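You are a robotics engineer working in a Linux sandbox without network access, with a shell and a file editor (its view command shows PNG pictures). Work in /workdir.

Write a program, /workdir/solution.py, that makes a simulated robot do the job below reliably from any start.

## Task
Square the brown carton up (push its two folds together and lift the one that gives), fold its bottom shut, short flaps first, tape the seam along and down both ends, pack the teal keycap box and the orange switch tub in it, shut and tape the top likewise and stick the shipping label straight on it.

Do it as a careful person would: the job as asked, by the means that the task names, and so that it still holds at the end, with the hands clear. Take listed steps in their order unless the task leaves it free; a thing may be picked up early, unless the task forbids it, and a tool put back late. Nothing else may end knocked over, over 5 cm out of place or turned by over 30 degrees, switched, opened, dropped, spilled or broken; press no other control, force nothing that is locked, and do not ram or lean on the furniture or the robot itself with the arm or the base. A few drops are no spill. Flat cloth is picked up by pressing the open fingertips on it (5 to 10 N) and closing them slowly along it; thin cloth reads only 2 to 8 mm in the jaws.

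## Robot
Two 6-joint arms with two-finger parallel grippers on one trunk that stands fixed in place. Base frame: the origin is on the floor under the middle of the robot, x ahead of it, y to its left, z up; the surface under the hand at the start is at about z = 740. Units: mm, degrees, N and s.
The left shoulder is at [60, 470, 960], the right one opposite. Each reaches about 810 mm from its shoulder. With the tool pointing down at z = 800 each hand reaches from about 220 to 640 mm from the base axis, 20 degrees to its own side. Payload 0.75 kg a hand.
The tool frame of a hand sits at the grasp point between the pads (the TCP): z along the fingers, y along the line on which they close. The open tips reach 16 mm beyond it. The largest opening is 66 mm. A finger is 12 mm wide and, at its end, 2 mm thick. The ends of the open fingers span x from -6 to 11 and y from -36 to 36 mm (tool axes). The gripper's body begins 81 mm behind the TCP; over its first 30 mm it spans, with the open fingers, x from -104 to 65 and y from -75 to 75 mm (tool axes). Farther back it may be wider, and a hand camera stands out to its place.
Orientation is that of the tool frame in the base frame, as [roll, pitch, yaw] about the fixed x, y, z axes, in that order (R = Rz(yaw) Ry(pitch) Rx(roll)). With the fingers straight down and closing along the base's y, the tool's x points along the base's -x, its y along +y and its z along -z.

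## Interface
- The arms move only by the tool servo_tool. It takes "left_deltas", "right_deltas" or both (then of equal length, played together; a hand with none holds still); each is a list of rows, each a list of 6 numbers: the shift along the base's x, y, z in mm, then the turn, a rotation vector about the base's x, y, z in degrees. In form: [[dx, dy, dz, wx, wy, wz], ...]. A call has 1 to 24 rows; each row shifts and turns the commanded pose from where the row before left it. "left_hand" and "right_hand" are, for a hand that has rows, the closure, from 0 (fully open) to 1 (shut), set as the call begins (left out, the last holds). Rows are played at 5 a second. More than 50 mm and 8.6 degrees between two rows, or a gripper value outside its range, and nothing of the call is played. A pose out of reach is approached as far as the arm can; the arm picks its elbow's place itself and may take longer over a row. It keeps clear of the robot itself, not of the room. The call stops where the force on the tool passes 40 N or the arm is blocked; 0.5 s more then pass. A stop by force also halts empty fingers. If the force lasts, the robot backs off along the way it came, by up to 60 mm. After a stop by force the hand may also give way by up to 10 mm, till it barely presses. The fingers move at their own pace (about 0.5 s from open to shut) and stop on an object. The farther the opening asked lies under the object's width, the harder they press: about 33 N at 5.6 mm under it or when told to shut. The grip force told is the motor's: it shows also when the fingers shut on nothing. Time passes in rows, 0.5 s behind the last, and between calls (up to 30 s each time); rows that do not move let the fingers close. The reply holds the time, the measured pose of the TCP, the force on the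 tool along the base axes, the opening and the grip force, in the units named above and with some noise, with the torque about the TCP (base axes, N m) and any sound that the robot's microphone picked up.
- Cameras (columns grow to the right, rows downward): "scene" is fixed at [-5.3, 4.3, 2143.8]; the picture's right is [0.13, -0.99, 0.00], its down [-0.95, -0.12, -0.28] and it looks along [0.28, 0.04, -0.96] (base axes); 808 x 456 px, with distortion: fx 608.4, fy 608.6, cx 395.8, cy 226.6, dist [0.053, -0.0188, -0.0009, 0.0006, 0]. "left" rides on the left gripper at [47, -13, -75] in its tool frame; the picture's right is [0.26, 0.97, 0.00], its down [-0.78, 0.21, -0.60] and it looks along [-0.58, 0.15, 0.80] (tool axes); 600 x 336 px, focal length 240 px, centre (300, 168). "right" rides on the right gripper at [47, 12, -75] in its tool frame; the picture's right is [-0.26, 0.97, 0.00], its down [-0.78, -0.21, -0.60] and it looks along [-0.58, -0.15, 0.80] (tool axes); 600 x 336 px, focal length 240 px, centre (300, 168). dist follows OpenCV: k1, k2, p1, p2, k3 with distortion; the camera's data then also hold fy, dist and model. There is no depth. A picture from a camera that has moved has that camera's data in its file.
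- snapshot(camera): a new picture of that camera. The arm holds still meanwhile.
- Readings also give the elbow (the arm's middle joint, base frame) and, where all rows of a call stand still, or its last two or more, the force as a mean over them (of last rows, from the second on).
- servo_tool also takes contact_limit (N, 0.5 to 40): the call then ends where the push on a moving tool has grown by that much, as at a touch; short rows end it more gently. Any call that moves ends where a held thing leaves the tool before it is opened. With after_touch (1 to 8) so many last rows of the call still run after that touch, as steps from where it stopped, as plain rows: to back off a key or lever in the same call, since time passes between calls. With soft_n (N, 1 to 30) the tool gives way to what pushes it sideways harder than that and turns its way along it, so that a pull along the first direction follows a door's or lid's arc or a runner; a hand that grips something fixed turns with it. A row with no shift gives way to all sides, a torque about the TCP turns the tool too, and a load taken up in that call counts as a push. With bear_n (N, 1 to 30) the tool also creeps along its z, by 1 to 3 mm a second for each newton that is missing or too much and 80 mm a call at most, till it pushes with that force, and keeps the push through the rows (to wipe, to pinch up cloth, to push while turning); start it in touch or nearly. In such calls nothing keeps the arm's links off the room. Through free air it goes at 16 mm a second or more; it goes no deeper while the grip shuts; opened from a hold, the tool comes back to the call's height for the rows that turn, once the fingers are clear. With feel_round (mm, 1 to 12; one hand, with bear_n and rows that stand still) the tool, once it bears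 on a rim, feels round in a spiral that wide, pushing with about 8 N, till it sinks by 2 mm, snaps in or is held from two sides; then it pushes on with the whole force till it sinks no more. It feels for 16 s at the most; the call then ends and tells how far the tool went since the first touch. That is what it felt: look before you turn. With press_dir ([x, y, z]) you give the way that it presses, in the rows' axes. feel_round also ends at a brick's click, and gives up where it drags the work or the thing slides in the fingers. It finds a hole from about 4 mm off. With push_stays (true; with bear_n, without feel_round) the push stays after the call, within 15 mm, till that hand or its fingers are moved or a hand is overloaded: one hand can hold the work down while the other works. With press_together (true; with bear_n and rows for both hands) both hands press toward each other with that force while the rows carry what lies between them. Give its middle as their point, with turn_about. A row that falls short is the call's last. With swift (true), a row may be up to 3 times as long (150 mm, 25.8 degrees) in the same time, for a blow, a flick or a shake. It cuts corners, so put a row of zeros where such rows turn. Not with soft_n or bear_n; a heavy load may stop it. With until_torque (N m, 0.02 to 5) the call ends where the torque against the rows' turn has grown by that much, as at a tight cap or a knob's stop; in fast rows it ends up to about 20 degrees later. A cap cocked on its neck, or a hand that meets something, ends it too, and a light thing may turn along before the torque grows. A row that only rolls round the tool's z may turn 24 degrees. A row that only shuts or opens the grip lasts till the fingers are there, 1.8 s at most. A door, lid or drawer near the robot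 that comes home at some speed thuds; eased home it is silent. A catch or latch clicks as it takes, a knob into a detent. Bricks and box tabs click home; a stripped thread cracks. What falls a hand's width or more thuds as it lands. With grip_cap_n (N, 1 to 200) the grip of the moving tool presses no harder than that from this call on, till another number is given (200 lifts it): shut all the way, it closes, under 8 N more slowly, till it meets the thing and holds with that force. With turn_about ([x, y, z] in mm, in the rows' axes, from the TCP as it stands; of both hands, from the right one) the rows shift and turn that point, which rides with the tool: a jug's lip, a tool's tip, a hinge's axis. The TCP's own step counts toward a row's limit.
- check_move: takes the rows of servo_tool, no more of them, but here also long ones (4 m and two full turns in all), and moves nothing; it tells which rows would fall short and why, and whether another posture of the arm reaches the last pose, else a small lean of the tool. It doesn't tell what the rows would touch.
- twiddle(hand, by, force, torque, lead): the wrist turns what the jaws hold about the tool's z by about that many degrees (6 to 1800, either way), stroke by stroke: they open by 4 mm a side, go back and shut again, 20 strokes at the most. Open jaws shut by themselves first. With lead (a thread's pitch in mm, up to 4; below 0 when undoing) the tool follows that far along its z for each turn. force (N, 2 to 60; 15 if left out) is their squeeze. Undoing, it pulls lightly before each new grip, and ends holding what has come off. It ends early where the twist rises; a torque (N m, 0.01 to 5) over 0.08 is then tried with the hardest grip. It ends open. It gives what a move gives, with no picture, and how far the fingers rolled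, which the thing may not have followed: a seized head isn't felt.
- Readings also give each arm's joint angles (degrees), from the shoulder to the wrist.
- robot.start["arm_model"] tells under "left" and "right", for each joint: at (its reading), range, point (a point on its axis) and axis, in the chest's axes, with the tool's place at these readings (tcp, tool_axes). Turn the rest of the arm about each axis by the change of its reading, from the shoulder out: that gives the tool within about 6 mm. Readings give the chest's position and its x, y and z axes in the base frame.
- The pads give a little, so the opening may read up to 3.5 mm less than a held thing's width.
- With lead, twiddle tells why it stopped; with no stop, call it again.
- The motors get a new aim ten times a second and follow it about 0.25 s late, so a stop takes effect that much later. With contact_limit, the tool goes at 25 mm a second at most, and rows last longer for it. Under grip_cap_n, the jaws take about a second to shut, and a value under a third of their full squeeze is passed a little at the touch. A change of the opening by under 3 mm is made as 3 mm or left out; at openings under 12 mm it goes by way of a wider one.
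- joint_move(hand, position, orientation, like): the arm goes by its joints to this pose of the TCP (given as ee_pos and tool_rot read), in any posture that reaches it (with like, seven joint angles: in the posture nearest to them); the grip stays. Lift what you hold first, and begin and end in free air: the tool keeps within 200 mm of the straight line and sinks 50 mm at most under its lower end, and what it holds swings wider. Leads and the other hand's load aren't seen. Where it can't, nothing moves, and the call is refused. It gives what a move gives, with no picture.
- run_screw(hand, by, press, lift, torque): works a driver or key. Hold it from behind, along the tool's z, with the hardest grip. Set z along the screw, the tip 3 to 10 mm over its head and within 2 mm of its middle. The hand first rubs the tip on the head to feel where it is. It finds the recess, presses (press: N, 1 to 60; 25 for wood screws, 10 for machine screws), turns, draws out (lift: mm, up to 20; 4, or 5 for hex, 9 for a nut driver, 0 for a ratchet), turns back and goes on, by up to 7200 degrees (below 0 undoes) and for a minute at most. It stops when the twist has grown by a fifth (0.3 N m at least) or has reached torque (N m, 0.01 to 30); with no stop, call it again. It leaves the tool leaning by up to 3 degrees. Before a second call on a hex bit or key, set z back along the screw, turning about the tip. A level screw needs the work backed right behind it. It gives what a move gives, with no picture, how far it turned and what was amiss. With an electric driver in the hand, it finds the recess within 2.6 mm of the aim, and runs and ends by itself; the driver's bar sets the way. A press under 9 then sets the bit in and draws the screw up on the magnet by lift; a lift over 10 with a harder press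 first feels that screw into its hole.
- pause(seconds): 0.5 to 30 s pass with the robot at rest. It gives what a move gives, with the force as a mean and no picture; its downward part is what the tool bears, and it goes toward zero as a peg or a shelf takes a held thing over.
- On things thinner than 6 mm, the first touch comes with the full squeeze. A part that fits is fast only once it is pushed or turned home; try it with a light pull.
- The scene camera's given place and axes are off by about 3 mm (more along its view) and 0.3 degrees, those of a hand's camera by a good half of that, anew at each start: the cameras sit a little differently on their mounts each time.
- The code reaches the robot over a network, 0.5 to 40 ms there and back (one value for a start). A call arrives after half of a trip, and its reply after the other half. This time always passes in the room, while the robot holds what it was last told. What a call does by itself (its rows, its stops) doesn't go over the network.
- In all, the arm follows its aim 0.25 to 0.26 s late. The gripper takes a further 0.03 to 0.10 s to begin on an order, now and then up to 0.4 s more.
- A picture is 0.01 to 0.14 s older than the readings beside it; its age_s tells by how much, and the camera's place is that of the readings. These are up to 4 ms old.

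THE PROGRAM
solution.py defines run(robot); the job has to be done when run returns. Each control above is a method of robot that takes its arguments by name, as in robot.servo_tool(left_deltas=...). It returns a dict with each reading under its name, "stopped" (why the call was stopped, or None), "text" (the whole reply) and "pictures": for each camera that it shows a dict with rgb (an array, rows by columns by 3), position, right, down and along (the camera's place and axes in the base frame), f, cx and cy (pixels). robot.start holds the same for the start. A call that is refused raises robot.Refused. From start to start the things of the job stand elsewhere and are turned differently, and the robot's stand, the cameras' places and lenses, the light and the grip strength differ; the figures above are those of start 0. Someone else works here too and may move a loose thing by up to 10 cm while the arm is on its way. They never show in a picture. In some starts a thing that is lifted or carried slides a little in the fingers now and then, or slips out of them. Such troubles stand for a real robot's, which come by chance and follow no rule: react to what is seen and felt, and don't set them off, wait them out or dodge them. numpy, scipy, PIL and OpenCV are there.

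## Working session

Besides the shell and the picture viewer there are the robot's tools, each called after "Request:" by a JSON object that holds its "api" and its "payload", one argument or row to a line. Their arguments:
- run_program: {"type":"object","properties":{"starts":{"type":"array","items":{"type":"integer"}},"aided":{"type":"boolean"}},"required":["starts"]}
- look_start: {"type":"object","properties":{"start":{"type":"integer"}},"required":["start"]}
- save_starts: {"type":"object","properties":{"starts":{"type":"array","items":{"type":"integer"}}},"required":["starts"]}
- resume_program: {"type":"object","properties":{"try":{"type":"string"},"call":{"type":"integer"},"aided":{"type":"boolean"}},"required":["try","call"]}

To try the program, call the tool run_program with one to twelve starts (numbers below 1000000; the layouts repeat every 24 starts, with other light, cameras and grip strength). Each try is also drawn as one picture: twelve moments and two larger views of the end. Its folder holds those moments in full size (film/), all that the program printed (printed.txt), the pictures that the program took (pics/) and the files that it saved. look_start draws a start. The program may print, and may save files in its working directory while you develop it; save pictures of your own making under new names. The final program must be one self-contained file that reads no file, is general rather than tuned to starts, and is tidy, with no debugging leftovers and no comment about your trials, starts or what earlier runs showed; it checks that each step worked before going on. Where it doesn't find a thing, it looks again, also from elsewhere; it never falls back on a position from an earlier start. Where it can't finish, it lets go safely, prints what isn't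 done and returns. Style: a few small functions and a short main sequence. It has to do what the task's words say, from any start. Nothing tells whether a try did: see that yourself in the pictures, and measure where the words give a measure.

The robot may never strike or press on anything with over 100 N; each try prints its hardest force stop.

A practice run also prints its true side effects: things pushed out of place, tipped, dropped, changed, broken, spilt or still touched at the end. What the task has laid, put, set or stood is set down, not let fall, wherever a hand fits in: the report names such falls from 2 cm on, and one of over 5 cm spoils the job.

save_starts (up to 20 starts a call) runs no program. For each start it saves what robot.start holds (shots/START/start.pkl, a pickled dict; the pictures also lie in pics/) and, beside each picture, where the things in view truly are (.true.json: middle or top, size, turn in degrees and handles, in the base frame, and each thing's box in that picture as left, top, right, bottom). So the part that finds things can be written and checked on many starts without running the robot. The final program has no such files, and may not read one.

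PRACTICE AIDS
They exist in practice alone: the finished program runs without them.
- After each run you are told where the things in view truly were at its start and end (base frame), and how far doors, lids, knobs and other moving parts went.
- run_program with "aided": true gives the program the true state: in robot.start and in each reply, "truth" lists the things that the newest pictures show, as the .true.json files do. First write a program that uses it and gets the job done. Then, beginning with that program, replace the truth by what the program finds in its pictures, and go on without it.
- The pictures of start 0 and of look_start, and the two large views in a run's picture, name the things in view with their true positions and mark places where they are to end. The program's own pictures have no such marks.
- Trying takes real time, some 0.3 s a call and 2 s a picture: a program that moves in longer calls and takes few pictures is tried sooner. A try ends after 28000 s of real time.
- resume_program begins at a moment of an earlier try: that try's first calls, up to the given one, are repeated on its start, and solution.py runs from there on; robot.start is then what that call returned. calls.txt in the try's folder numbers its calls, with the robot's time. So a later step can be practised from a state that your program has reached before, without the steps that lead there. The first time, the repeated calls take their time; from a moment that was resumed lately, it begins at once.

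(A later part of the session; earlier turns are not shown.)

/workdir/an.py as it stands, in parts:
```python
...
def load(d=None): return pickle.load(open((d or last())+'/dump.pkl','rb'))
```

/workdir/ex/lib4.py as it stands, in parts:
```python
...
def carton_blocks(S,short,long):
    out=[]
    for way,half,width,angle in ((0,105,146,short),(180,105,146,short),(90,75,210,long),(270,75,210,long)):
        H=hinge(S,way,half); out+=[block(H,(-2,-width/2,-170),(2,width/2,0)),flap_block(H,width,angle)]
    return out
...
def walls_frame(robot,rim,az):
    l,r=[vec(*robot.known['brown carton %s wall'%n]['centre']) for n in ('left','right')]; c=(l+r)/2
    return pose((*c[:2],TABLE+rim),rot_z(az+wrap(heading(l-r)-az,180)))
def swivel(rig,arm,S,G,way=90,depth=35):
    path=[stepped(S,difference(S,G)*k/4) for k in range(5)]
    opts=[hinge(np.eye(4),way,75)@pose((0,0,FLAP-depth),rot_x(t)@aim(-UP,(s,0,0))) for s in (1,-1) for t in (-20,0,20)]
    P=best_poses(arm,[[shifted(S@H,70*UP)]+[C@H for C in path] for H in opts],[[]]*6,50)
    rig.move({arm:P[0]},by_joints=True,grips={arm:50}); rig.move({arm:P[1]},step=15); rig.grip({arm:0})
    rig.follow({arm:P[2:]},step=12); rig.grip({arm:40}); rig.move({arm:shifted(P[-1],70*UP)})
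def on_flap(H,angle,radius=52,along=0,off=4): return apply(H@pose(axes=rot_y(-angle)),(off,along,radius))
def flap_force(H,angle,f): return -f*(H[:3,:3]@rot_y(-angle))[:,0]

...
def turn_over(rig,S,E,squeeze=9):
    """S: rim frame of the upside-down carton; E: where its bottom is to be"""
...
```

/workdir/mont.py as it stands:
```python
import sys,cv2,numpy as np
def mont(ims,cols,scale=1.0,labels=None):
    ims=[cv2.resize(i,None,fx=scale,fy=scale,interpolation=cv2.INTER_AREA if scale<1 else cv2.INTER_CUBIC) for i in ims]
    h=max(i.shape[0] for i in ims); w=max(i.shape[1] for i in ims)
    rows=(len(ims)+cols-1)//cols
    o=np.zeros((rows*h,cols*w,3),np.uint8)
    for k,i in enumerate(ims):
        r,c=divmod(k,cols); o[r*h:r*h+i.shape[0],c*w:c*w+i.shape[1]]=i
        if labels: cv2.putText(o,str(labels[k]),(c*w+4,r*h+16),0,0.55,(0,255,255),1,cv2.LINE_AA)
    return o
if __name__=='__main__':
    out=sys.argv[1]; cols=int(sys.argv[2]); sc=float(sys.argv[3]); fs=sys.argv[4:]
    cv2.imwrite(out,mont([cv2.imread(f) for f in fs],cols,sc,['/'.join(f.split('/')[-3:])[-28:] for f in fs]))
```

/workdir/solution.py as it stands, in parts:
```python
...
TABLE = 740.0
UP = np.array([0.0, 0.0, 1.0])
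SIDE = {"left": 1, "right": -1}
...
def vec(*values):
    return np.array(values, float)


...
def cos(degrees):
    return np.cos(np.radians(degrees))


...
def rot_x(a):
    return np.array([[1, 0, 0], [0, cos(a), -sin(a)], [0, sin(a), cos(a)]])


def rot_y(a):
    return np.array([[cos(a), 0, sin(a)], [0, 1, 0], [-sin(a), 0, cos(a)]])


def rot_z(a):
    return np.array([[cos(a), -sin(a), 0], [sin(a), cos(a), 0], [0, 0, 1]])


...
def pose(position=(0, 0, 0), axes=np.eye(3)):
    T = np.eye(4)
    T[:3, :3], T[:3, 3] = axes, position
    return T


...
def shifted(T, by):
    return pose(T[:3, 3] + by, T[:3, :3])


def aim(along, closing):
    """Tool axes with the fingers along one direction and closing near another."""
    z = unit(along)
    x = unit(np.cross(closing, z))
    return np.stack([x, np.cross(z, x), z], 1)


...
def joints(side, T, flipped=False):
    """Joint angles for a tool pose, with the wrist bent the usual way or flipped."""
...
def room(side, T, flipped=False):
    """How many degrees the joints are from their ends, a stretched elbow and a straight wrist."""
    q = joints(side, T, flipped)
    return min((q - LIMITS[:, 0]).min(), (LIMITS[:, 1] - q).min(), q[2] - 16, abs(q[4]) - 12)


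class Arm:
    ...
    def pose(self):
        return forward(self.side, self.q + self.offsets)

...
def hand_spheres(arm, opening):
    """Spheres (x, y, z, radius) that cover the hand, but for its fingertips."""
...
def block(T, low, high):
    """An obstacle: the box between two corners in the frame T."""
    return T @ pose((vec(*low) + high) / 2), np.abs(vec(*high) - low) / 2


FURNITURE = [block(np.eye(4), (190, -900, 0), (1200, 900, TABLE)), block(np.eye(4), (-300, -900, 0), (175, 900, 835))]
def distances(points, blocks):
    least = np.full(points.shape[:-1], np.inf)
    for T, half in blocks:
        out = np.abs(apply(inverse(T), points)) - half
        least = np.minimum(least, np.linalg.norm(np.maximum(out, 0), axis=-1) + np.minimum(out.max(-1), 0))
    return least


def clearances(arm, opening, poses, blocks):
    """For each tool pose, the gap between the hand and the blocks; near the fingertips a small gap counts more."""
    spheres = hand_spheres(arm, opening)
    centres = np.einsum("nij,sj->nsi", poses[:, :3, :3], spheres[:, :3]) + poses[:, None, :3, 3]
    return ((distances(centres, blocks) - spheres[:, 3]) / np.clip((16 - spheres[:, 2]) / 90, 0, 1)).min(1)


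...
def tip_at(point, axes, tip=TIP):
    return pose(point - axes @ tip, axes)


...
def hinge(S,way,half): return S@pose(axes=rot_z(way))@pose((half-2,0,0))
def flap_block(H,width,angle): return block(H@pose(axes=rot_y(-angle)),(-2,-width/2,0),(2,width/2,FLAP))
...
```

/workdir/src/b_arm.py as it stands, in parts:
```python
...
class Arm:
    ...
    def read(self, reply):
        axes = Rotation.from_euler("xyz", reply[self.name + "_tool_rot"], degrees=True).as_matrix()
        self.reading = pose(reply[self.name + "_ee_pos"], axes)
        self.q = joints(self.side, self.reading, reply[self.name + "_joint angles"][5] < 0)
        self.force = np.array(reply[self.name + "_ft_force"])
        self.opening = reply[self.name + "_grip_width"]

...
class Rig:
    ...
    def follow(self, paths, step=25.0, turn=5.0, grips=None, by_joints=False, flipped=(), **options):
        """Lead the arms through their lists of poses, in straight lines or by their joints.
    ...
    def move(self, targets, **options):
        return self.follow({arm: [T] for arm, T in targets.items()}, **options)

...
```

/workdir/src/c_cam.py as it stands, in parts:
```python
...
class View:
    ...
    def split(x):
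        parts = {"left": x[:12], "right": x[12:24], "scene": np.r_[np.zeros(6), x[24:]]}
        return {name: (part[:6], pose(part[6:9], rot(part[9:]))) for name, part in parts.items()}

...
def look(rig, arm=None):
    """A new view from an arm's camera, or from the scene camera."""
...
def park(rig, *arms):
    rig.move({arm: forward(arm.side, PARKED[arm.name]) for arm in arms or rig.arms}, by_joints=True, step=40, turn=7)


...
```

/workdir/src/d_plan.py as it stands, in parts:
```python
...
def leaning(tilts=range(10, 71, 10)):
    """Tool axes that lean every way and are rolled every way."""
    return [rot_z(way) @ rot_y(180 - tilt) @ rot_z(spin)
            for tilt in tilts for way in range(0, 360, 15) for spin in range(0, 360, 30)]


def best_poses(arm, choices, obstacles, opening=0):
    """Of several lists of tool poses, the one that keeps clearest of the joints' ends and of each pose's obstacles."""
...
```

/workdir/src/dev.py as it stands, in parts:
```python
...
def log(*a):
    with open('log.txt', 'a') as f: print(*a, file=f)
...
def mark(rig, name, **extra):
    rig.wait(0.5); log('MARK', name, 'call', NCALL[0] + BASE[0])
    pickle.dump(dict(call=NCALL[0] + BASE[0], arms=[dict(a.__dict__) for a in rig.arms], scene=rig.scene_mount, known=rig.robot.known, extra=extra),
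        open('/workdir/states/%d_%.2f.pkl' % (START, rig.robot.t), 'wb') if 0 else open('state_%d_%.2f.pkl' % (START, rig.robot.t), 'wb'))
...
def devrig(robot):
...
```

```bash
cd /workdir && cat ex/lib4.py; cat mk.sh lg.sh sh.py post.sh; ls ex
```

```text
LENGTH,WIDTH,HEIGHT,FLAP=210,150,91,74
def stand_frame(robot,rim,az=35):
    t=robot.known['brown carton inside']; return pose((*t['top'][:2],TABLE+rim),rot_z(az+wrap(t['yaw']-az,180)))
def hinge(S,way,half): return S@pose(axes=rot_z(way))@pose((half-2,0,0))
def flap_block(H,width,angle): return block(H@pose(axes=rot_y(-angle)),(-2,-width/2,0),(2,width/2,FLAP))
def carton_blocks(S,short,long):
    out=[]
    for way,half,width,angle in ((0,105,146,short),(180,105,146,short),(90,75,210,long),(270,75,210,long)):
        H=hinge(S,way,half); out+=[block(H,(-2,-width/2,-170),(2,width/2,0)),flap_block(H,width,angle)]
    return out
def roll(rig,B,half,spin,turn,lift,E,squeeze=8):
    """B: frame between the hands, x from left to right"""
    way=[B]+[shifted(B,lift*UP)@pose(axes=rot_x(turn*k/6)) for k in range(7)]+[shifted(E,15*UP)]
    grip={}
    for a in rig.arms:
        opts=[hand(np.eye(4),(-a.side*half,0,0),(a.side,0,0),rot_x(spin+s)@UP) for s in (0,180)]
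        grip[a]=inverse(B)@best_poses(a,[[C@H for C in way+[E]] for H in opts],[[]]*10,66)[0]
    at=lambda C,gap,f=0:{a:(C@shifted(grip[a],(-a.side*gap,0,0)),force(C,a.side*f,0,0)) for a in rig.arms}
    rig.move(at(shifted(B,110*UP),45),by_joints=True,grips={a:66 for a in rig.arms}); rig.move(at(B,45))
    rig.move(at(B,0),step=8); rig.move(at(B,0,squeeze))
    rig.follow({a:[at(C,0,squeeze)[a] for C in way[1:]] for a in rig.arms},step=15,turn=6); look(rig)
    rig.move(at(shifted(E,-2*UP),0,squeeze),step=5); rig.move(at(E,6),step=5); rig.move(at(E,50),step=12); rig.move(at(shifted(E,100*UP),55)); look(rig)
def walls_frame(robot,rim,az):
    l,r=[vec(*robot.known['brown carton %s wall'%n]['centre']) for n in ('left','right')]; c=(l+r)/2
    return pose((*c[:2],TABLE+rim),rot_z(az+wrap(heading(l-r)-az,180)))
def swivel(rig,arm,S,G,way=90,depth=35):
    path=[stepped(S,difference(S,G)*k/4) for k in range(5)]
    opts=[hinge(np.eye(4),way,75)@pose((0,0,FLAP-depth),rot_x(t)@aim(-UP,(s,0,0))) for s in (1,-1) for t in (-20,0,20)]
    P=best_poses(arm,[[shifted(S@H,70*UP)]+[C@H for C in path] for H in opts],[[]]*6,50)
    rig.move({arm:P[0]},by_joints=True,grips={arm:50}); rig.move({arm:P[1]},step=15); rig.grip({arm:0})
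    rig.follow({arm:P[2:]},step=12); rig.grip({arm:40}); rig.move({arm:shifted(P[-1],70*UP)})
def on_flap(H,angle,radius=52,along=0,off=4): return apply(H@pose(axes=rot_y(-angle)),(off,along,radius))
def flap_force(H,angle,f): return -f*(H[:3,:3]@rot_y(-angle))[:,0]

def fold(rig,S,long,until,begin=0,radius=50,other=0,push=4):
    H={a:hinge(S,(90 if long else 0)+90-90*a.side,75 if long else 105) for a in rig.arms}
    def spot(a,axes,angle,off=4,z=0):
        return tip_at(on_flap(H[a],angle,radius,0,off)+z*UP,rot(H[a][:3,1]*-.17*(angle-45))@axes)
    axes={}
    for a in rig.arms:
        key=((begin+until)/2,begin,until); mid=block(H[a],(-400,-300,0),(-(73 if long else 103),300,400))
        axes[a]=best_poses(a,[[spot(a,x,k) for k in key]+[spot(a,x,begin,30,40),spot(a,x,60,25,40)] for x in leaning()],[carton_blocks(S,*((other,k) if long else (k,other)))+[mid] for k in key]+[[],[]])[0][:3,:3]
    at=lambda angle,off=4,z=0,f=0:{a:(spot(a,axes[a],angle,off,z),flap_force(H[a],angle,f)) for a in rig.arms}
    rig.move(at(begin,30,40),by_joints=True,grips={a:0 for a in rig.arms}); rig.move(at(begin,28))
    rig.follow({a:[at(k,4,0,push*min(1,k/30))[a] for k in np.linspace(begin,until,10)] for a in rig.arms},step=10,batch=5)
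    if long: rig.move(at(until,4,0,push+4))
    look(rig)
    rig.move(at(80,25),step=10); rig.move(at(60,25,40)); look(rig)
def take_gun(rig):
    L=rig.left; G=gun_frame(rig.robot); H=gun_grip(-1,z=24); T=G@H
    rig.move({L:shifted(T,100*UP)},by_joints=True,grips={L:50}); rig.move({L:shifted(T,40*UP)}); rig.settle(L)
    rig.move({L:T},step=10); rig.grip({L:0})
    L.load,L.load_at=4.0,apply(inverse(H),(20,0,28)); L.push_at=apply(inverse(H),ROLLER)
    rig.move({L:shifted(T,100*UP)},step=12); look(rig); gunstate(rig)
    return H
def gun_to_start(rig,S,H):
    L=rig.left; d=S[:3,0]
    rig.move({L:forward(1,vec(10,-5,105,0,55,-160))},by_joints=True)
    p=apply(S,(-150,0,0)); rig.move({L:gun_at((*p[:2],1005),d,0)@H},by_joints=True,flipped=[L])
    rig.move({L:gun_at(p-45*UP,d,-15)@H})


def hold(rig,S,push=12):
    R=rig.right
    body=block(S,(-105,-75,-170),(105,75,0)); G=gun_at(apply(S,(-90,0,12)),S[:3,0],-22); gun=block(G,(-153,-60,0),(150,60,58))
    opts=[(x,rot_y(180-t)) for x in (0,20,40,60) for t in (10,15,20,25,30,35)]
    P=best_poses(R,[[S@tip_at(vec(x,0,z),A) for z in (0,70)] for x,A in opts],[[body,gun],[body]],66)
    rig.move({R:P[1]},by_joints=True,grips={R:66}); rig.move({R:shifted(P[0],55*UP)}); rig.settle(R)
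    rig.move({R:(shifted(P[0],20*UP),-push*.6*UP)},step=6); rig.move({R:(P[0],-push*UP)},step=6,grips={R:56})
    return P[0]
def pin(rig,S,p,obstacles,push=10):
    R=rig.right; body=block(S,(-105,-75,-170),(105,75,0)); p=apply(S,p)
    A=best_axes(R,[p,p+40*UP],[[body]+obstacles,obstacles],tilts=(20,30,40,45))
    rig.move({R:tip_at(p+40*UP,A)},by_joints=True,grips={R:0}); rig.move({R:(tip_at(p,A),-push*UP)},step=10)
def gun_go(rig,S,H,g,step=6):
    L=rig.left; d=S[:3,0]
    for k in g:
        x,z,a,fx,fz=(list(k)+[0,0])[:5]
        rig.move({L:(gun_at(apply(S,(x,0,z)),d,a)@H,fx*d+fz*UP)},step=step); T=inverse(S)@L.pose@inverse(H); log('  want',k,'roller',apply(T,ROLLER).round(),'a',round(heading((-T[2,0],-T[0,0]))),'blade',apply(T,(131,-26,30)).round())
def spy(rig,arm,eye,at):
    z=unit(np.array(at,float)-eye); x=unit(np.cross(z,UP)); c=[]
    for r in range(0,360,15):
        right=rot(z*r)@x; T=camlook(arm,np.array(eye,float),eye+rot(right*-17)@z,right)
        c.append((min(room(arm.side,T),20,clearances(arm,66,T[None],FURNITURE)[0])+.02*T[2,3],T))
    return max(c,key=lambda k:k[0])[1]

def gun_back(rig,T):
    L=rig.left
    rig.move({L:forward(1,vec(10,-5,105,0,55,-160))},by_joints=True)
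    rig.move({L:shifted(T,100*UP)},by_joints=True); rig.move({L:shifted(T,15*UP)}); L.load=0; rig.move({L:T},step=5)
    rig.grip({L:50}); rig.move({L:shifted(T,100*UP)}); L.push_at=np.zeros(3)
def turn_over(rig,S,E,squeeze=9):
    """S: rim frame of the upside-down carton; E: where its bottom is to be"""
    depth=62; B=S@pose((0,0,-depth)); end=E@pose((0,0,depth)); best=None
    def at(arm,C,k,way,spin,gap=0):
        A=rot_x(arm.side*15*cos(k))@aim((0,-arm.side,0),(spin,0,0))
        return C@pose(axes=rot_y(way*k))@tip_at(vec(0,arm.side*(75+gap),0),A)
    ks=np.arange(0,181,22.5); mid=pose(((B[:3,3]+end[:3,3])/2*[1,1,0])+(TABLE+175)*UP,B[:3,:3])
    for way in (1,-1):
        plan={}
        for arm in rig.arms:
            c=[]
            for spin in (1,-1):
                Ts=[at(arm,B,0,way,spin,45),at(arm,B,0,way,spin)]+[at(arm,mid,k,way,spin) for k in ks]+[at(arm,end,180,way,spin),at(arm,end,180,way,spin,45)]
                gap=clearances(arm,66,np.array(Ts),FURNITURE).min()
                for fl in (False,True):
                    q=np.array([joints(arm.side,T,fl) for T in Ts]); r=min(room(arm.side,T,fl) for T in Ts); jump=np.abs(np.diff(q,axis=0)).max()
                    log(way,arm.name,spin,fl,round(gap),round(r),round(jump),q[0].round(),q[-1].round())
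                    c.append((min(gap,r) if jump<90 else -99,spin,fl))
            plan[arm]=max(c)
        score=min(p[0] for p in plan.values())
        if best is None or score>best[0]: best=(score,way,plan)
    score,way,plan=best; log('turn',score,way,list(plan.values()))
    both=lambda C,k,gap=0,f=0:{a:(at(a,C,k,way,plan[a][1],gap),-a.side*f*B[:3,1]) for a in rig.arms}
    fl=[a for a in rig.arms if plan[a][2]]
    rig.move(both(shifted(B,120*UP),0,50),by_joints=True,flipped=fl,grips={a:66 for a in rig.arms}); rig.move(both(B,0,40)); rig.move(both(B,0,10))
    rig.move(both(B,0),step=5); rig.move(both(B,0,0,squeeze)); look(rig)
    rig.follow({a:[both(mid,k,0,squeeze)[a] for k in ks] for a in rig.arms},step=15,turn=6,batch=12); look(rig)
    rig.move(both(shifted(end,12*UP),180,0,squeeze),step=15); rig.move(both(shifted(end,-2*UP),180,0,squeeze),step=5)
    rig.move(both(end,180,6),step=5); rig.move(both(end,180,45),step=12); rig.move(both(shifted(end,130*UP),180,55)); look(rig)
#!/bin/bash
# mk.sh experiment.py : build a development solution.py
cd /workdir; cat src/[a-d]_*.py src/dev.py ex/lib.py ex/lib2.py ex/lib3.py ex/lib4.py "$@" > solution.py; python3 -c "import solution"
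#!/bin/bash
d=${RUN:-$(ls -d /workdir/runs/* | tail -1)}; cat $d/log.txt | sed -e "s,snap \([0-9]\),PIC \1," -e 's/\. / /g; s/\.\]/]/g; s/  */ /g; s/\[ /[/g; s/ \]/]/g' -e 's/ [a-z]*f=-\?0\b//g' -e 's/ w6[56]\.[0-9]//g; s/ w0\.[0-9]//g; s/ [br]w=[0-9]*//g; s/ t[0-9]* n/ n/' | cut -c1-${W:-200}
# sh.py first last [cols scale] : montage of pictures of the latest run
from an import *
import os
if os.path.exists("v/a.png"): os.remove("v/a.png")
D=load(os.environ.get('RUN')); a=sys.argv[1:]
idx=eval('list(range(len(D["pics"])))[%s]'%a[0]) if ':' in a[0] else eval('[%s]'%a[0])
cols=int(a[1]) if len(a)>1 else 3; sc=float(a[2]) if len(a)>2 else 0.9
o=[]
for i in idx:
    p=D['pics'][i]; im=p['rgb'][...,::-1]
    if p['cam']=='scene':
        P=dict(f=p['focal'][0],cx=p['centre'][0],cy=p['centre'][1]); c=proj(P,p['pose'],vec(400,130,860)); k=P['f']/np.linalg.norm(p['pose'][:3,3]-[400,130,860])*float(os.environ.get('Z',1.5))
        im=cv2.warpAffine(im,np.array([[k,0,c[0]-300*k],[0,k,c[1]-168*k]]),(600,336),flags=cv2.INTER_CUBIC|cv2.WARP_INVERSE_MAP)
    o.append((255*(im/255.)**.75).astype(np.uint8))
cv2.imwrite('v/a.png',mont(o,cols,sc,['%d %s #%d'%(i,D['pics'][i]['cam'],D['pics'][i]['call']) for i in idx]))
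#!/bin/bash
# collect calibrations of the latest runs
cd /workdir; for f in runs/*/cal.pkl; do s=${f%/cal.pkl}; s=${s##*start}; [ -f cal/$s.pkl ] || cp $f cal/$s.pkl; done
e1.py
e10.py
e11.py
e12.py
e13.py
e2.py
e3.py
e4.py
e5.py
e6.py
e7.py
e8.py
e9.py
fric.py
g1.py
g2.py
gunlook.py
h1.py
lib.py
lib2.py
lib3.py
lib4.py
sq1.py
```

```bash
cd /workdir && cat ex/e13.py; cat ex/e4.py; cat ex/e8.py; cat ex/e10.py; cat ex/e11.py; cat ex/e12.py; cat an.py lay.py; ls runs | tail -20; W=170 ./lg.sh | grep -v PIC | tail -32
```

```text
def main(robot):
    rig=devrig(robot); L,R=rig.arms; look(rig)
    S,H=X['S'],X['H']
    rig.move({R:shifted(R.pose,50*UP)}); rig.move({R:shifted(R.pose,-150*S[:3,1])},grips={R:66})
    rig.move({R:spy(rig,R,apply(S,(115,-190,15)),apply(S,(115,0,10)))},by_joints=True); look(rig,R); gunstate(rig)
    gun_go(rig,S,H,[(135,-10,54)]); look(rig,R)
    gun_go(rig,S,H,[(150,20,0)]); look(rig,R); gunstate(rig); grip_true(rig,H)
    rig.move({R:spy(rig,R,apply(S,(150,-150,35)),apply(S,(140,0,35)))}); look(rig,R)
def main(robot):
    rig=devrig(robot); L,R=rig.arms
    drag(rig,robot,vec(410,90,TABLE),-90); F=frame_of(robot)
    steer(rig,F,pose((400,60,TABLE),rot_z(-100))); F=frame_of(robot)
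    mark(rig,'placed'); square_up(rig,F); look(rig); need(robot,'left wall',80); mark(rig,'square')
    lock(rig,wall_frame(robot)); look(rig); mark(rig,'locked')
    F=wall_frame(robot); B=F@pose((15,0,92))
    roll(rig,B,0,-90,70,apply(F,(15,0,121))); mark(rig,'stands')
def main(robot):
    rig=devrig(robot); L,R=rig.arms; look(rig)
    S=walls_frame(robot,166,35)
    H={L:hinge(S,0,105),R:hinge(S,180,105)}; ax={}; r=48
    for a in rig.arms:
        mid=block(H[a],(-400,-300,0),(-103,300,400))
        ax[a]=best_axes(a,[on_flap(H[a],k,r) for k in (90,150)]+[on_flap(H[a],50,r,0,30)+30*UP],[carton_blocks(S,k,0)[4:]+[mid] for k in (90,150)]+[[]],tilts=(10,20,28))
    at=lambda k,off=4,f=0,z=0:{a:(tip_at(on_flap(H[a],k,r,0,off)+z*UP,ax[a]),flap_force(H[a],k,f)) for a in rig.arms}
    rig.move(at(50,30,0,30),by_joints=True,grips={L:0,R:0}); rig.move(at(50,25))
    for top in (120,135,150,165):
        rig.follow({a:[at(k,f=4)[a] for k in np.linspace(60,top,5)] for a in rig.arms},step=10); rig.wait(0.5); look(rig)
        rig.follow({a:[at(k)[a] for k in np.linspace(top,50,4)] for a in rig.arms},step=15); rig.wait(1); rig.wait(5)
    rig.move(at(50,30,0,30)); look(rig); mark(rig,'over')
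def main(robot):
    rig=devrig(robot); L,R=rig.arms; look(rig)
    park(rig,R); swivel(rig,L,walls_frame(robot,168,35),pose((395,10,908),rot_z(28))); look(rig); need(robot,'left bottom flap',85); need(robot,'right bottom flap',85)
    fold(rig,walls_frame(robot,168,35),True,95,other=90,push=7,radius=55); park(rig); look(rig); mark(rig,'long')
    S=walls_frame(robot,170,35); H=take_gun(rig); gun_to_start(rig,S,H); look(rig); H=grip_true(rig,H); mark(rig,'gun',S=S,H=H)
    P=hold(rig,S); look(rig); mark(rig,'held',S=S,P=P,H=H); need(robot,'back bottom flap',80)
    S=walls_frame(robot,170,35); d=S[:3,0]
    G=lambda x,z,a=-15,fx=0,fz=0:(gun_at(apply(S,(x,0,z)),d,a)@H,fx*d+fz*UP)
    rig.move({L:G(-125,-45)},step=8); rig.move({L:G(-117,-45,-15,4)},step=4); look(rig); gunstate(rig)
    rig.follow({L:[G(-117,-20,-15,4),G(-117,0,-17,4),G(-113.5,8.5,-20,3,-3),G(-105,12,-22,0,-5),G(-85,12,-22,0,-8)]},step=6,batch=6); look(rig); gunstate(rig)
    mark(rig,'on top',S=S,P=P,H=H)
def main(robot):
    rig=devrig(robot); L,R=rig.arms; look(rig)
    P,H=X['P'],X['H']
    rig.move({R:(P,-20*UP)},step=6)
    S=walls_frame(robot,170,35); d=S[:3,0]
    G=lambda x,z,a=-15,fx=0,fz=0:(gun_at(apply(S,(x,0,z)),d,a)@H,fx*d+fz*UP)
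    def go(*g,step=6):
        for k in g:
            rig.move({L:G(*k)},step=step); T=inverse(S)@L.pose@inverse(H); log('  want',k,'roller',apply(T,ROLLER).round(),'a',round(heading((-T[2,0],-T[0,0]))))
    go((-125,-45),(-115,-45,-15,4),(-115,-20,-15,4,4),(-115,0,-15,4,4),(-112,12,-20,3,3),(-103,16,-22,4,0),(-85,12,-22,4,-6)); look(rig); gunstate(rig)
    mark(rig,'on top',S=S,P=P,H=H)
    rig.move({R:shifted(P,60*UP)},step=12); rig.move({R:shifted(P,60*UP-170*S[:3,1])})
    rig.move({R:peekpose(R,apply(S,(40,-210,110)),apply(S,(0,0,0)))},by_joints=True); look(rig,R)
    go((-40,12,-15,4,-10),(20,12,0,4,-10),(80,12,0,4,-10),step=10); look(rig,R); look(rig); gunstate(rig)
    mark(rig,'far',S=S,P=P,H=H)
def main(robot):
    rig=devrig(robot); L,R=rig.arms; look(rig)
    S,H=X['S'],X['H']
    gun_go(rig,S,H,[(119,-18,60,-3,0),(119,-62,58,-3,0)]+[(119,-62,a,-3,0) for a in (42,36,30)]+[(150,-62,35),(160,90,10)])
    rig.move({R:shifted(R.pose,60*UP)}); park(rig,R)
    gun_back(rig,pose((480,489,740),rot_z(10))@gun_grip(-1,z=24)); look(rig); gunstate(rig)
    rig.move({L:spy(rig,L,apply(S,(210,90,70)),apply(S,(105,0,-30)))},by_joints=True); look(rig,L)
    park(rig); look(rig); mark(rig,'taped')
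    turn_over(rig,walls_frame(robot,170,30),pose((395,10,TABLE),rot_z(27))); park(rig); look(rig); mark(rig,'turned')
import sys,pickle,glob,cv2,numpy as np
exec(open('/workdir/src/a_geom.py').read())
np.set_printoptions(suppress=True, linewidth=200, precision=1)
from mont import mont
def campose(P):
    u,_,vt=np.linalg.svd(np.stack([P['right'],P['down'],P['along']],1)); return pose(P['position'],u@vt)
def proj(P,T,X):
    c=apply(inverse(T),X); z=np.maximum(c[...,2],1e-3); x=c[...,0]/z; y=c[...,1]/z
    if 'dist' in P:
        k1,k2,p1,p2,k3=P['dist']; r=np.minimum(x*x+y*y,2); g=1+k1*r+k2*r*r+k3*r**3
        x,y=x*g+2*p1*x*y+p2*(r+2*x*x),y*g+p1*(r+2*y*y)+2*p2*x*y
    return np.stack([x*P['f']+P['cx'],y*P.get('fy',P['f'])+P['cy']],-1)
def rect(P,T,F,x0,x1,y0,y1,z,res,grid=10):
    xs=np.arange(x0,x1,res); ys=np.arange(y1,y0,-res)
    X=np.stack(list(np.meshgrid(xs,ys))+[np.full((len(ys),len(xs)),float(z))],-1)
    uv=proj(P,T,apply(F,X)).astype(np.float32)
    im=cv2.remap(P['rgb'][...,::-1],uv[...,0],uv[...,1],cv2.INTER_CUBIC); im=(255*(im/255.)**.6).astype(np.uint8)
    if grid:
        for x in range(int(np.ceil(x0/grid))*grid,x1,grid):
            for y in range(int(np.ceil(y0/grid))*grid,y1,grid): cv2.circle(im,(int((x-x0)/res),int((y1-y)/res)),1,(0,255,0),-1)
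            if x%(2*grid)==0: cv2.putText(im,str(x),(int((x-x0)/res)-8,12),0,.4,(0,0,255))
        for y in range(int(np.ceil(y0/grid))*grid,y1,grid):
            if y%(2*grid)==0: cv2.putText(im,str(y),(0,int((y1-y)/res)+4),0,.4,(0,0,255))
    return im
def last(n=1): return sorted(glob.glob('/workdir/runs/*'))[-n]
def load(d=None): return pickle.load(open((d or last())+'/dump.pkl','rb'))
from an import *
import json
def things(s):
    T={}
    for f in glob.glob(f'shots/{s}/pics/*.true.json'):
        for t in json.load(open(f))['things']: T[t['name']]=t
    return T
if __name__=='__main__':
  o=[]
  for s in range(24):
    st=pickle.load(open(f'shots/{s}/start.pkl','rb')); P=st['pictures']['scene']; T=things(s)
    im=rect(P,campose(P),pose((0,0,0),rot_z(-90)),-700,520,120,800,740,3.6,0)
    px=lambda p:(int((700-p[1])/3.6),int((800-p[0])/3.6))
    def box(c,sz,yaw,col):
        R=rot_z(yaw)[:2,:2]; cv2.polylines(im,[np.array([px(np.array(c[:2])+R@(np.array(sz[:2])/2*k)) for k in([1,1],[1,-1],[-1,-1],[-1,1])])],True,col,1)
    for n,col in(('teal keycap box',(255,255,0)),('orange switch tub',(0,128,255)),('label feeder',(0,0,0)),('shipping label',(255,255,255)),('blue tape gun',(255,0,0))):
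        if n in T: box(T[n]['centre'],T[n]['size'],T[n]['yaw'],col)
    t=T['brown carton inside']; u=rot_z(t['yaw'])[:,0]; v=np.cross(UP,u); c=np.array(t['top'])+40*v
    box(c+75*u,(360,241),t['yaw'],(0,0,255)); cv2.circle(im,px(c+255*u),4,(0,255,0),-1); cv2.circle(im,px((380,0)),3,(255,0,255),-1)
    o.append(im); print(s,(c+75*u)[:2].round(),t['yaw'],end=' | ')
  cv2.imwrite('v/a.png',mont(o,5,1,list(range(24))))
  print(things(0)['blue tape gun'])
025_start9
026_start9
027_start9
028_start9
029_start9
030_start9
031_start9
032_start9
033_start9
034_start9
035_start9
036_start9
037_start9
038_start9
039_start9
040_start9
041_start9
042_start9
043_start9
044_start9
#11 n18 r p[276 -570 1003] e[-1 1 -3 0 0 0] F[4 -1 2] | C[360 82 861] y-154 t90 fbf=88 bbf=88 rbf=89 
#13 n18 l p[464 399 1028] e[-2 1 -3 0 0 0] F[10 -4 -2] w21.9 | C[360 82 861] y-154 t90 fbf=88 bbf=88 
#14 n8 l p[446 466 863] e[-2 0 -1 0 0 0] F[1 -1 -2] w21.9 | C[360 82 861] y-154 t90 fbf=88 
#15 n4 l p[446 467 779] e[-3 0 0 0 0 0] F[2 -1 -2] w21.9 | C[360 82 861] y-154 t90 fbf=88 
#16 n3 l p[447 468 764] e[-1 1 0 0 0 0] F[-1 0 5] w21.9 | C[360 82 861] y-154 t90 
#17 n1 l p[447 466 764] e[-2 0 0 0 0 0] F[-2 -2 6] w49.8 | C[360 82 861] y-154 t90 
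#18 n4 l p[448 466 864] e[-1 0 0 0 0 0] F[-1 -1 -4] w50.0 | C[360 82 861] y-154 t90 fbf=88 
GUN [480.0, 499.0, 769.0] 6.0 0 [[389.0, 471.0, 769.0]] {}
#20 n16 l p[510 108 948] e[-1 2 3 0 0 0] F[-14 8 -2] w50.0 | I[393 13 901] y-154 fbf=88 bbf=88 rbf=89 
#22 n19 l p[310 450 1041] e[0 2 -2 1 0 0] F[4 0 4] w50.0 | r p[274 -570 1002] e[-3 2 -4 0 0 0] F[2 -1 0] | C[360 82 861] y-154 t90 fbf=88 
#24 n0 C[360 82 861] y-154 t90 fbf=88 
MARK taped call 262
1 left 1 False -30 0 30 [41 27 141 155 65 -175] [42 39 138 159 73 1]
1 left 1 True -30 -4 330 [41 27 141 -25 -65 5] [42 39 138 -21 -73 -179]
1 left -1 False 16 -4 330 [41 28 142 155 66 5] [42 38 138 159 72 -179]
1 left -1 True 16 0 30 [41 28 142 -25 -66 -175] [42 38 138 -21 -72 1]
1 right 1 False 16 0 336 [21 53 76 76 84 51] [21 61 70 75 85 -130]
1 right 1 True 16 9 27 [21 53 76 -104 -84 -129] [21 61 70 -105 -85 50]
1 right -1 False -30 9 27 [21 53 76 76 84 -129] [21 61 69 75 85 49]
1 right -1 True -30 0 337 [21 53 76 -104 -84 51] [21 61 69 -105 -85 -131]
-1 left 1 False -30 0 330 [41 27 141 155 65 -175] [42 39 138 159 73 1]
-1 left 1 True -30 -4 30 [41 27 141 -25 -65 5] [42 39 138 -21 -73 -179]
-1 left -1 False 16 -4 30 [41 28 142 155 66 5] [42 38 138 159 72 -179]
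-1 left -1 True 16 0 330 [41 28 142 -25 -66 -175] [42 38 138 -21 -72 1]
-1 right 1 False 16 9 27 [21 53 76 76 84 51] [21 61 70 75 85 -130]
-1 right 1 True 16 0 337 [21 53 76 -104 -84 -129] [21 61 70 -105 -85 50]
-1 right -1 False -30 0 336 [21 53 76 76 84 -129] [21 61 69 75 85 49]
-1 right -1 True -30 9 27 [21 53 76 -104 -84 51] [21 61 69 -105 -85 -131]
turn -0.4828507456741704 1 [(np.float64(-0.4828507456741704), -1, True), (np.float64(9.306337810532597), 1, True)]
#32 n12 l p[380 210 940] e[27 118 18 84 -96 -25] F[-3 4 2] | r p[516 -267 1015] e[84 -197 93 6 -146 -17] F[-6 -1 3] | C[360 82 861] y-154 t90 fbf=88 lbf=89 lw=87 ftf=1 bb
[45.2 36.7 130.6 160.6 62.9 -175.7]
FAILED the left arm does not reach [354 90 821]
```

View /workdir/start0/pics/000_scene.png

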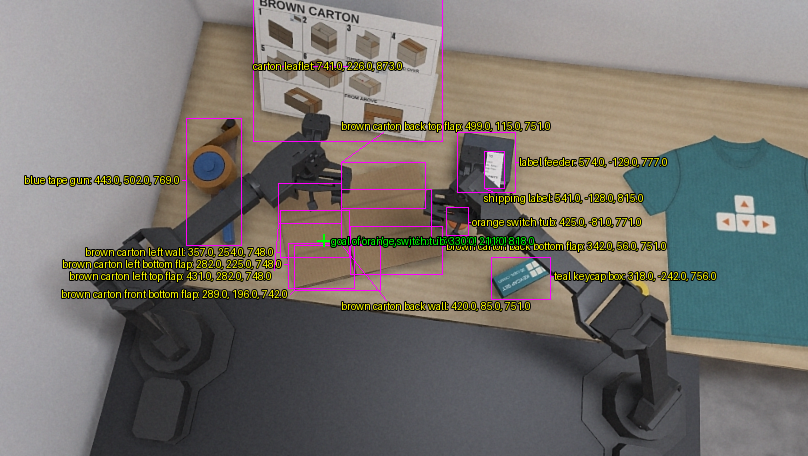

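```bash
cd /workdir && grep -n "^#3[0-2]" runs/044_start9/log.txt | cut -c1-700; python3 - <<'E'
from an import *
D=load()
for t in D['trace'][-2:]:
    print(t['rep']['stopped'], [l for l in t['rep']['text'].split('\n') if not l.startswith(('left_','right_f','right_g','right_e','right_t','truth','chest'))])
E
```

```text
49:#31 snap 4 scene C[360  82 861] y-154 t90 fbf=88 lbf=89 lw=87 ftf=1 ltf=0 bbf=88 rbf=89 rw=87 bw=92 rtf=0 
50:#32 t454 n12 l p[380. 210. 940.] e[ 27. 118.  18.  84. -96. -25.] F[-3.  4.  2.] w65.9 | r p[ 516. -267. 1015.] e[  84. -197.   93.    6. -146.  -17.] F[-6. -1.  3.] w65.9 |    C[360  82 861] y-154 t90 fbf=88 lbf=89 lw=87 ftf=1 bbf=88 rbf=89 ltf=0 bw=92 rw=87 rtf=0 
None ['t: 453.2', 'left hand out of reach, approached as far as the arm can: row 14 (row 14: joint 4 at its end (1 is at the shoulder); short by 6.0 mm and 3.0 degrees)', 'right_joint angles: [2.5, 21.0, 0.0, 121.5, -50.0, -73.9, -112.3]', "left joints allow a turn about the tool's z of: [210.0, -130.0]", "right joints allow a turn about the tool's z of: [280.0, -60.0]"]
None ['t: 454.2', 'left hand out of reach, approached as far as the arm can: row 2 (row 2: joint 4 at its end (1 is at the shoulder); short by 6.0 mm and 4.0 degrees)', 'right_joint angles: [4.9, 23.1, 0.0, 118.1, -54.6, -77.9, -117.2]', "left joints allow a turn about the tool's z of: [210.0, -140.0]", "right joints allow a turn about the tool's z of: [290.0, -50.0]"]
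```

```bash
cd /workdir && cat > t_turn.py <<'E'
from solution import *
import solution
solution.log=lambda *a:None
class A: 
    def __init__(s,n): s.name=n; s.side=SIDE[n]
L,R=A('left'),A('right')
def plan(x,y,az,tilt=15,depth=62):
    S=pose((x,y,TABLE+170),rot_z(az)); B=S@pose((0,0,-depth)); end=pose((x,y,TABLE+depth),rot_z(az)); mid=pose((x,y,TABLE+175),rot_z(az))
    def at(arm,C,k,way,spin,gap=0):
        Ax=rot_x(arm.side*tilt*cos(k))@rot_y(spin)@aim((0,-arm.side,0),(1,0,0))
        return C@pose(axes=rot_y(way*k))@tip_at(vec(0,arm.side*(75+gap),0),Ax)
    ks=np.arange(0,181,22.5); out=[]
    for way in (1,-1):
        p=[]
        for arm in (L,R):
            c=[]
            for spin in range(0,360,15):
                Ts=[at(arm,shifted(B,120*UP),0,way,spin,45),at(arm,B,0,way,spin,45),at(arm,B,0,way,spin)]+[at(arm,mid,k,way,spin) for k in ks]+[at(arm,end,180,way,spin),at(arm,end,180,way,spin,45)]
                gap=clearances(arm,66,np.array(Ts),FURNITURE).min()
                q=np.array([joints(arm.side,T) for T in Ts]); r=min(room(arm.side,T) for T in Ts); jump=np.abs(np.diff(q,axis=0)).max()
                c.append((round(min(gap,r)) if jump<90 else -99,spin,round(gap),round(r)))
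            p.append(max(c))
        out.append((min(p[0][0],p[1][0]),way,p))
    return max(out)
for x in (305,355,405):
    for az in (-10,0,10,20,27): print(x,az,plan(x,10,az))
E
python3 t_turn.py
```

```text
305 -10 (12, -1, [(28, 210, 30, 28), (12, 15, 17, 12)])
305 0 (30, -1, [(30, 210, 30, 30), (30, 30, 30, 30)])
305 10 (10, -1, [(10, 195, 17, 10), (27, 30, 30, 27)])
305 20 (-12, -1, [(-12, 270, -12, -2), (23, 45, 26, 23)])
305 27 (-99, 1, [(-99, 345, -37, -3), (15, 240, 15, 20)])
355 -10 (25, -1, [(25, 210, 30, 25), (29, 30, 30, 29)])
355 0 (27, -1, [(28, 210, 30, 28), (27, 30, 30, 27)])
355 10 (24, -1, [(30, 210, 30, 30), (24, 45, 26, 24)])
355 20 (10, -1, [(10, 210, 16, 10), (19, 45, 26, 19)])
355 27 (-99, 1, [(-99, 345, -26, -4), (15, 240, 15, 15)])
405 -10 (20, -1, [(20, 225, 26, 20), (27, 30, 30, 27)])
405 0 (24, -1, [(25, 225, 26, 25), (24, 45, 26, 24)])
405 10 (19, -1, [(28, 210, 30, 28), (19, 45, 26, 19)])
405 20 (14, -1, [(19, 225, 26, 19), (14, 345, 20, 14)])
405 27 (3, 1, [(3, 60, 9, 3), (8, 285, 13, 8)])
```

```bash
cd /workdir && cat > t_turn.py <<'E'
from solution import *
import solution
solution.log=lambda *a:None
class A: 
    def __init__(s,n): s.name=n; s.side=SIDE[n]
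L,R=A('left'),A('right')
def plan(x,y,az,depth=62,az2=0):
    S=pose((x,y,TABLE+170),rot_z(az)); B=S@pose((0,0,-depth)); end=pose((x,y,TABLE+depth),rot_z(az2)); mid=pose((x,y,TABLE+175),rot_z(az2))
    body=block(S,(-105,-75,-170),(105,75,0))
    def at(arm,C,k,way,spin,t,gap=0):
        Ax=rot_y(spin)@aim((0,-arm.side,0),(1,0,0))@rot_y(t)
        return C@pose(axes=rot_y(way*k))@tip_at(vec(0,arm.side*(75+gap),0),Ax)
    ks=np.arange(0,181,22.5); out=[]
    for way in (1,-1):
        p=[]
        for arm in (L,R):
            c=[]
            for spin in range(0,360,15):
              for ts in (-40,-30,-15,15,30,40):
                t0=np.sign(ts)*15
                Ts=[at(arm,shifted(B,120*UP),0,way,spin,ts,35),at(arm,B,0,way,spin,ts,35),at(arm,B,0,way,spin,ts)]+[at(arm,mid,k,way,spin,t0*cos(k)) for k in ks]+[at(arm,end,180,way,spin,-t0),at(arm,end,180,way,spin,-t0,35)]
                gap=min(clearances(arm,66,np.array(Ts),FURNITURE).min(),clearances(arm,66,np.array(Ts[2:3]),[body]).min())
                if gap<5: continue
                q=np.array([joints(arm.side,T) for T in Ts]); r=min(room(arm.side,T) for T in Ts); jump=np.abs(np.diff(q,axis=0)).max()
                c.append((round(min(gap,r)) if jump<90 else -99,spin,ts,round(gap),round(r)))
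            p.append(max(c))
        out.append((min(p[0][0],p[1][0]),way,p))
    return max(out)
for x in (305,355,405):
    for az in (0,15,27): print(x,az,plan(x,10,az))
E
python3 t_turn.py
```

```text
305 0 (27, -1, [(28, 210, -30, 33, 28), (27, 30, -30, 33, 27)])
305 15 (27, -1, [(28, 210, -40, 33, 28), (27, 30, -30, 33, 27)])Traceback (most recent call last):
  File "/workdir/t_turn.py", line 30, in <module>
    for az in (0,15,27): print(x,az,plan(x,10,az))
                                    ~~~~^^^^^^^^^
  File "/workdir/t_turn.py", line 26, in plan
    p.append(max(c))
             ~~~^^^
ValueError: max() iterable argument is empty
```

```bash
cd /workdir && sed -i 's/p.append(max(c))/p.append(max(c,default=(-99,)))/; s/for az in (0,15,27)/for az in (20,27,32)/' t_turn.py && python3 t_turn.py
```

```text
305 20 (16, -1, [(16, 225, -40, 16, 25), (27, 30, -30, 33, 27)])
305 27 (-99, 1, [(-99,), (17, 315, -15, 17, 24)])
305 32 (-99, 1, [(-99,), (17, 315, -15, 17, 24)])
355 20 (25, -1, [(25, 210, -15, 25, 25), (26, 15, -30, 31, 26)])
355 27 (24, -1, [(25, 210, -40, 33, 25), (24, 15, -40, 31, 24)])
355 32 (14, -1, [(14, 225, -40, 14, 22), (20, 15, -40, 31, 20)])
405 20 (22, -1, [(23, 195, -30, 31, 23), (22, 15, -40, 31, 22)])
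405 27 (20, -1, [(21, 210, -15, 25, 21), (20, 0, -30, 27, 20)])
405 32 (18, -1, [(21, 210, -30, 33, 21), (18, 0, -40, 27, 18)])
```

```bash
cd /workdir && cat > t_pack.py <<'E'
from solution import *
import solution
solution.log=lambda *a:None
class A: 
    def __init__(s,n): s.name=n; s.side=SIDE[n]
L,R=A('left'),A('right')
def blocks(S,short,long):
    out=[]
    for way,half,width,angle,z in ((0,105,146,short,90),(180,105,146,short,90),(90,75,210,long,94),(270,75,210,long,94)):
        H=hinge(S@pose((0,0,z)),way,half); out+=[block(H,(-2,-width/2,-z),(2,width/2,0)),flap_block(H,width,angle)]
    return out
def gaps(P,B,opening):
    sp=hand_spheres(R,opening); c=np.einsum("nij,sj->nsi",P[:,:3,:3],sp[:,:3])+P[:,None,:3,3]
    return (distances(c,B)-sp[:,3]).min(1)
S=np.eye(4)
for short,long in ((0,0),(0,-20),(0,-30),(0,-45),(0,-60),(0,-80),(-30,-30),(-45,-45)):
    B=blocks(S,short,long); res=[]
    K=list(itertools.product(range(-40,41,10),range(-40,41,20),(-30,-15,0,15,30),(-16,-25),(0,180),(0,8)))
    P=np.array([tip_at(vec(bx+g,by,8+32-16+ (4 if r else 0)),rot_x(-r)@rot_z(yaw)@rot_y(180+t)) for t,g,bx,by,yaw,r in K])
    G=np.min([gaps(np.array([shifted(p,z*UP) for p in P]),B,58) for z in (0,30,60)],0); i=G.argmax(); res.append((round(G[i]),K[i]))
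    i=np.where([k[-1]==0 for k in K],G,-99).argmax(); res.append((round(G[i]),K[i]))
    K=list(itertools.product(range(-40,41,10),range(0,360,15),(0,8)))
    P=np.array([tip_at(vec(0,40,8+62-22),rot_x(r)@rot_z(yaw)@rot_y(180+t)) for t,yaw,r in K])
    G=np.min([gaps(np.array([shifted(p,z*UP) for p in P]),B,62) for z in (0,30,60)],0); i=np.where([k[-1]==0 for k in K],G,-99).argmax(); res.append((round(G[i]),K[i]))
    print(short,long,res)
E
python3 t_pack.py
```

```text
0 0 [(-7, (0, 40, 30, -16, 180, 8)), (-10, (-10, 20, 30, -25, 180, 0)), (14, (-20, 90, 0))]
0 -20 [(4, (-10, -40, 30, -16, 0, 8)), (-10, (40, -40, -30, -25, 180, 0)), (16, (-20, 90, 0))]
0 -30 [(6, (-10, -40, 30, -16, 0, 8)), (-6, (0, 0, 30, -16, 180, 0)), (22, (-20, 90, 0))]
0 -45 [(7, (-10, 0, -15, -16, 0, 8)), (0, (0, 0, 30, -16, 180, 0)), (22, (-20, 90, 0))]
0 -60 [(7, (-10, 0, -15, -16, 0, 8)), (0, (-10, -20, 30, -16, 180, 0)), (22, (-20, 90, 0))]
0 -80 [(7, (-10, 0, -15, -16, 0, 8)), (0, (-10, -20, 30, -16, 180, 0)), (22, (-20, 90, 0))]
-30 -30 [(7, (0, -40, 0, -16, 0, 8)), (-6, (0, -40, 30, -16, 0, 0)), (22, (-20, 90, 0))]
-45 -45 [(9, (0, 20, 30, -16, 180, 8)), (0, (0, 20, 30, -16, 180, 0)), (22, (-20, 90, 0))]
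```

```bash
cd /workdir && python3 - <<'E'
s=open('ex/lib4.py').read()
s=s[:s.index('def turn_over')]
s+='''def turn_over(rig,S,E,squeeze=9,depth=62):
    """S: rim frame of the upside-down carton; E: where its bottom is to be"""
    B=S@pose((0,0,-depth)); end=E@pose((0,0,depth)); mid=pose(end[:3,3]*[1,1,0]+(TABLE+175)*UP,end[:3,:3]); body=block(S,(-105,-75,-170),(105,75,0))
    def path(arm,way,spin,steep):
        at=lambda C,k,tilt,gap=0,f=0:(C@pose(axes=rot_y(way*k))@tip_at(vec(0,arm.side*(75+gap),0),rot_y(spin)@aim((0,-arm.side,0),(1,0,0))@rot_y(tilt)),-arm.side*f*C[:3,1])
        t=np.sign(steep)*15
        return ([at(shifted(B,120*UP),0,steep,40),at(B,0,steep,35),at(B,0,steep,8),at(B,0,steep),at(B,0,steep,0,squeeze),at(shifted(B,30*UP),0,steep,0,squeeze)]
            +[at(mid,k,t*cos(k),0,squeeze) for k in np.arange(0,181,22.5)]
            +[at(shifted(end,12*UP),180,-t,0,squeeze),at(shifted(end,-2*UP),180,-t,0,squeeze),at(end,180,-t,6),at(end,180,-t,40),at(shifted(end,130*UP),180,-t,50)])
    plan={}
    for a in rig.arms:
        opts=[path(a,-1,spin,steep) for spin in range(0,360,15) for steep in (-40,-30,-15,15,30,40)]
        C=[[T for T,_ in o] for o in opts]; P=best_poses(a,C,[[body] if i==3 else [] for i in range(len(C[0]))],66)
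        plan[a]=[(T,f) for T,(_,f) in zip(P,opts[0])]
    part=lambda i,j:{a:plan[a][i:j] for a in rig.arms}
    rig.follow(part(0,1),by_joints=True,grips={a:66 for a in rig.arms}); rig.follow(part(1,3)); rig.follow(part(3,5),step=5); look(rig)
    rig.follow(part(5,16),step=15,turn=6,batch=12); look(rig); rig.follow(part(16,18),step=5); rig.follow(part(18,20),step=15); look(rig)
def spread(rig,S,until=-85,radius=56,push=4):
    H={a:hinge(S,180-90*a.side,75) for a in rig.arms}
    spot=lambda a,A,angle,off=-4,z=0:tip_at(on_flap(H[a],angle,radius,0,off)+z*UP,A)
    axes={}
    for a in rig.arms:
        mid=block(H[a],(-400,-300,0),(-68,300,400))
        axes[a]=best_poses(a,[[spot(a,x,0,-18),spot(a,x,until),spot(a,x,0,-18,50)] for x in leaning((10,20,30))],[carton_blocks(S,0,k)[:4]+[mid] for k in (0,until)]+[[mid]])[0][:3,:3]
    at=lambda angle,off=-4,z=0,f=0:{a:(spot(a,axes[a],angle,off,z),flap_force(H[a],angle,-f)) for a in rig.arms}
    rig.move(at(0,-18,50),by_joints=True,grips={a:0 for a in rig.arms}); rig.move(at(0,-18))
    rig.follow({a:[at(k,-4,0,push*min(1,-k/30))[a] for k in np.linspace(0,until,8)] for a in rig.arms},step=10,batch=5); look(rig)
    rig.move(at(until/2,-20),step=10); rig.move(at(until/2,-20,60))
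'''
open('ex/lib4.py','w').write(s)
E
cat > ex/e14.py <<'E'
def main(robot):
    rig=devrig(robot); L,R=rig.arms; look(rig)
    turn_over(rig,walls_frame(robot,170,30),pose((395,10,TABLE),rot_z(0))); park(rig); look(rig); mark(rig,'turned')
    log([ (n,t) for n,t in robot.known.items() if 'wall' in n or 'inside' in n or 'top flap' in n])
    swivel(rig,L,walls_frame(robot,94,0),pose((395,10,TABLE+94),rot_z(27))); park(rig); look(rig); mark(rig,'swivelled')
    spread(rig,walls_frame(robot,94,27)); park(rig); look(rig); mark(rig,'spread')
E
./mk.sh ex/e14.py
```

```text
(no output)
```

Request:
{"api": "resume_program", "payload": {
  "try": "044_start9",
  "call": 262,
  "aided": true
}}

```text
start 9: the program ran to its end; ended at 514 s after 40 calls; force stops 3, the hardest at 41 N; side effects: none; picture: runs/045_start9/film.png
truly, at the start (base frame, mm): teal keycap box middle [364.0, -174.0, 756.0], turned 49.0 degrees; brown carton inside top [472.0, 248.0, 818.0], turned -95.0 degrees; orange switch tub middle [513.0, -202.0, 771.0], turned -179.0 degrees; shipping label middle [604.0, -105.0, 815.0], turned -90.0 degrees; brown carton right bottom flap middle [417.0, 72.0, 744.0], turned to -0.0 degrees (shut 90.0, open 0.0); brown carton back bottom flap middle [415.0, 103.0, 751.0], turned to 0.0 degrees (shut 90.0, open 0.0); brown carton front bottom flap middle [428.0, 252.0, 742.0], turned to 0.0 degrees (shut 90.0, open 0.0); brown carton left bottom flap middle [434.0, 282.0, 748.0], turned to 0.0 degrees (shut 90.0, open 0.0); brown carton back wall middle [499.0, 96.0, 751.0], turned to 178.0 degrees (shut 90.0, open 0.0); label feeder middle [637.0, -105.0, 777.0], turned -90.0 degrees; brown carton left wall middle [514.0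, 275.0, 748.0], turned to 2.0 degrees (shut 90.0, open 0.0); brown carton back top flap middle [583.0, 89.0, 751.0], turned to 0.0 degrees (shut 90.0, open 0.0); brown carton front top flap middle [595.0, 238.0, 742.0], turned to 0.0 degrees (shut 90.0, open 0.0); brown carton left top flap middle [593.0, 269.0, 748.0], turned to 0.0 degrees (shut 90.0, open 0.0)
truly, at the end (base frame, mm): brown carton middle [436.0, 49.0, 861.0], turned -164.0 degrees; teal keycap box middle [447.0, -341.0, 756.0], turned 0.0 degrees; brown carton inside top [457.0, -25.0, 901.0], turned -164.0 degrees; orange switch tub middle [500.0, -419.0, 771.0], turned -179.0 degrees; shipping label middle [605.0, -114.0, 816.0], turned -89.0 degrees; sticker roll middle [416.0, -500.0, 752.0], turned 90.0 degrees; blue tape gun middle [480.0, 499.0, 769.0], turned 6.0 degrees
truly, parts that move: brown carton right bottom flap turns from 90 (shut) to 0 (open) degrees: -0 at the start, -0 to 89.7 on the way, 89.7 at the end; brown carton back bottom flap turns from 90 (shut) to 0 (open) degrees: 0 at the start, 0 to 88.3 on the way, 88.2 at the end; brown carton front bottom flap turns from 90 (shut) to 0 (open) degrees: 0 at the start, 0 to 88.1 on the way, 88 at the end; brown carton left bottom flap turns from 90 (shut) to 0 (open) degrees: 0 at the start, 0 to 89.6 on the way, 89.6 at the end; brown carton back wall turns from 90 (shut) to 0 (open) degrees: 178 at the start, 92.6 to 178 on the way, 92.6 at the end; brown carton left wall turns from 90 (shut) to 0 (open) degrees: 2 at the start, 2 to 2 on the way, 2 at the end; brown carton back top flap turns from 90 (shut) to 0 (open) degrees: 0 at the start, -3.6 to 6.9 on the way, 1 at the end; brown carton front top flap turns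 from 90 (shut) to 0 (open) degrees: 0 at the start, 0 to 0 on the way, 0 at the end
```

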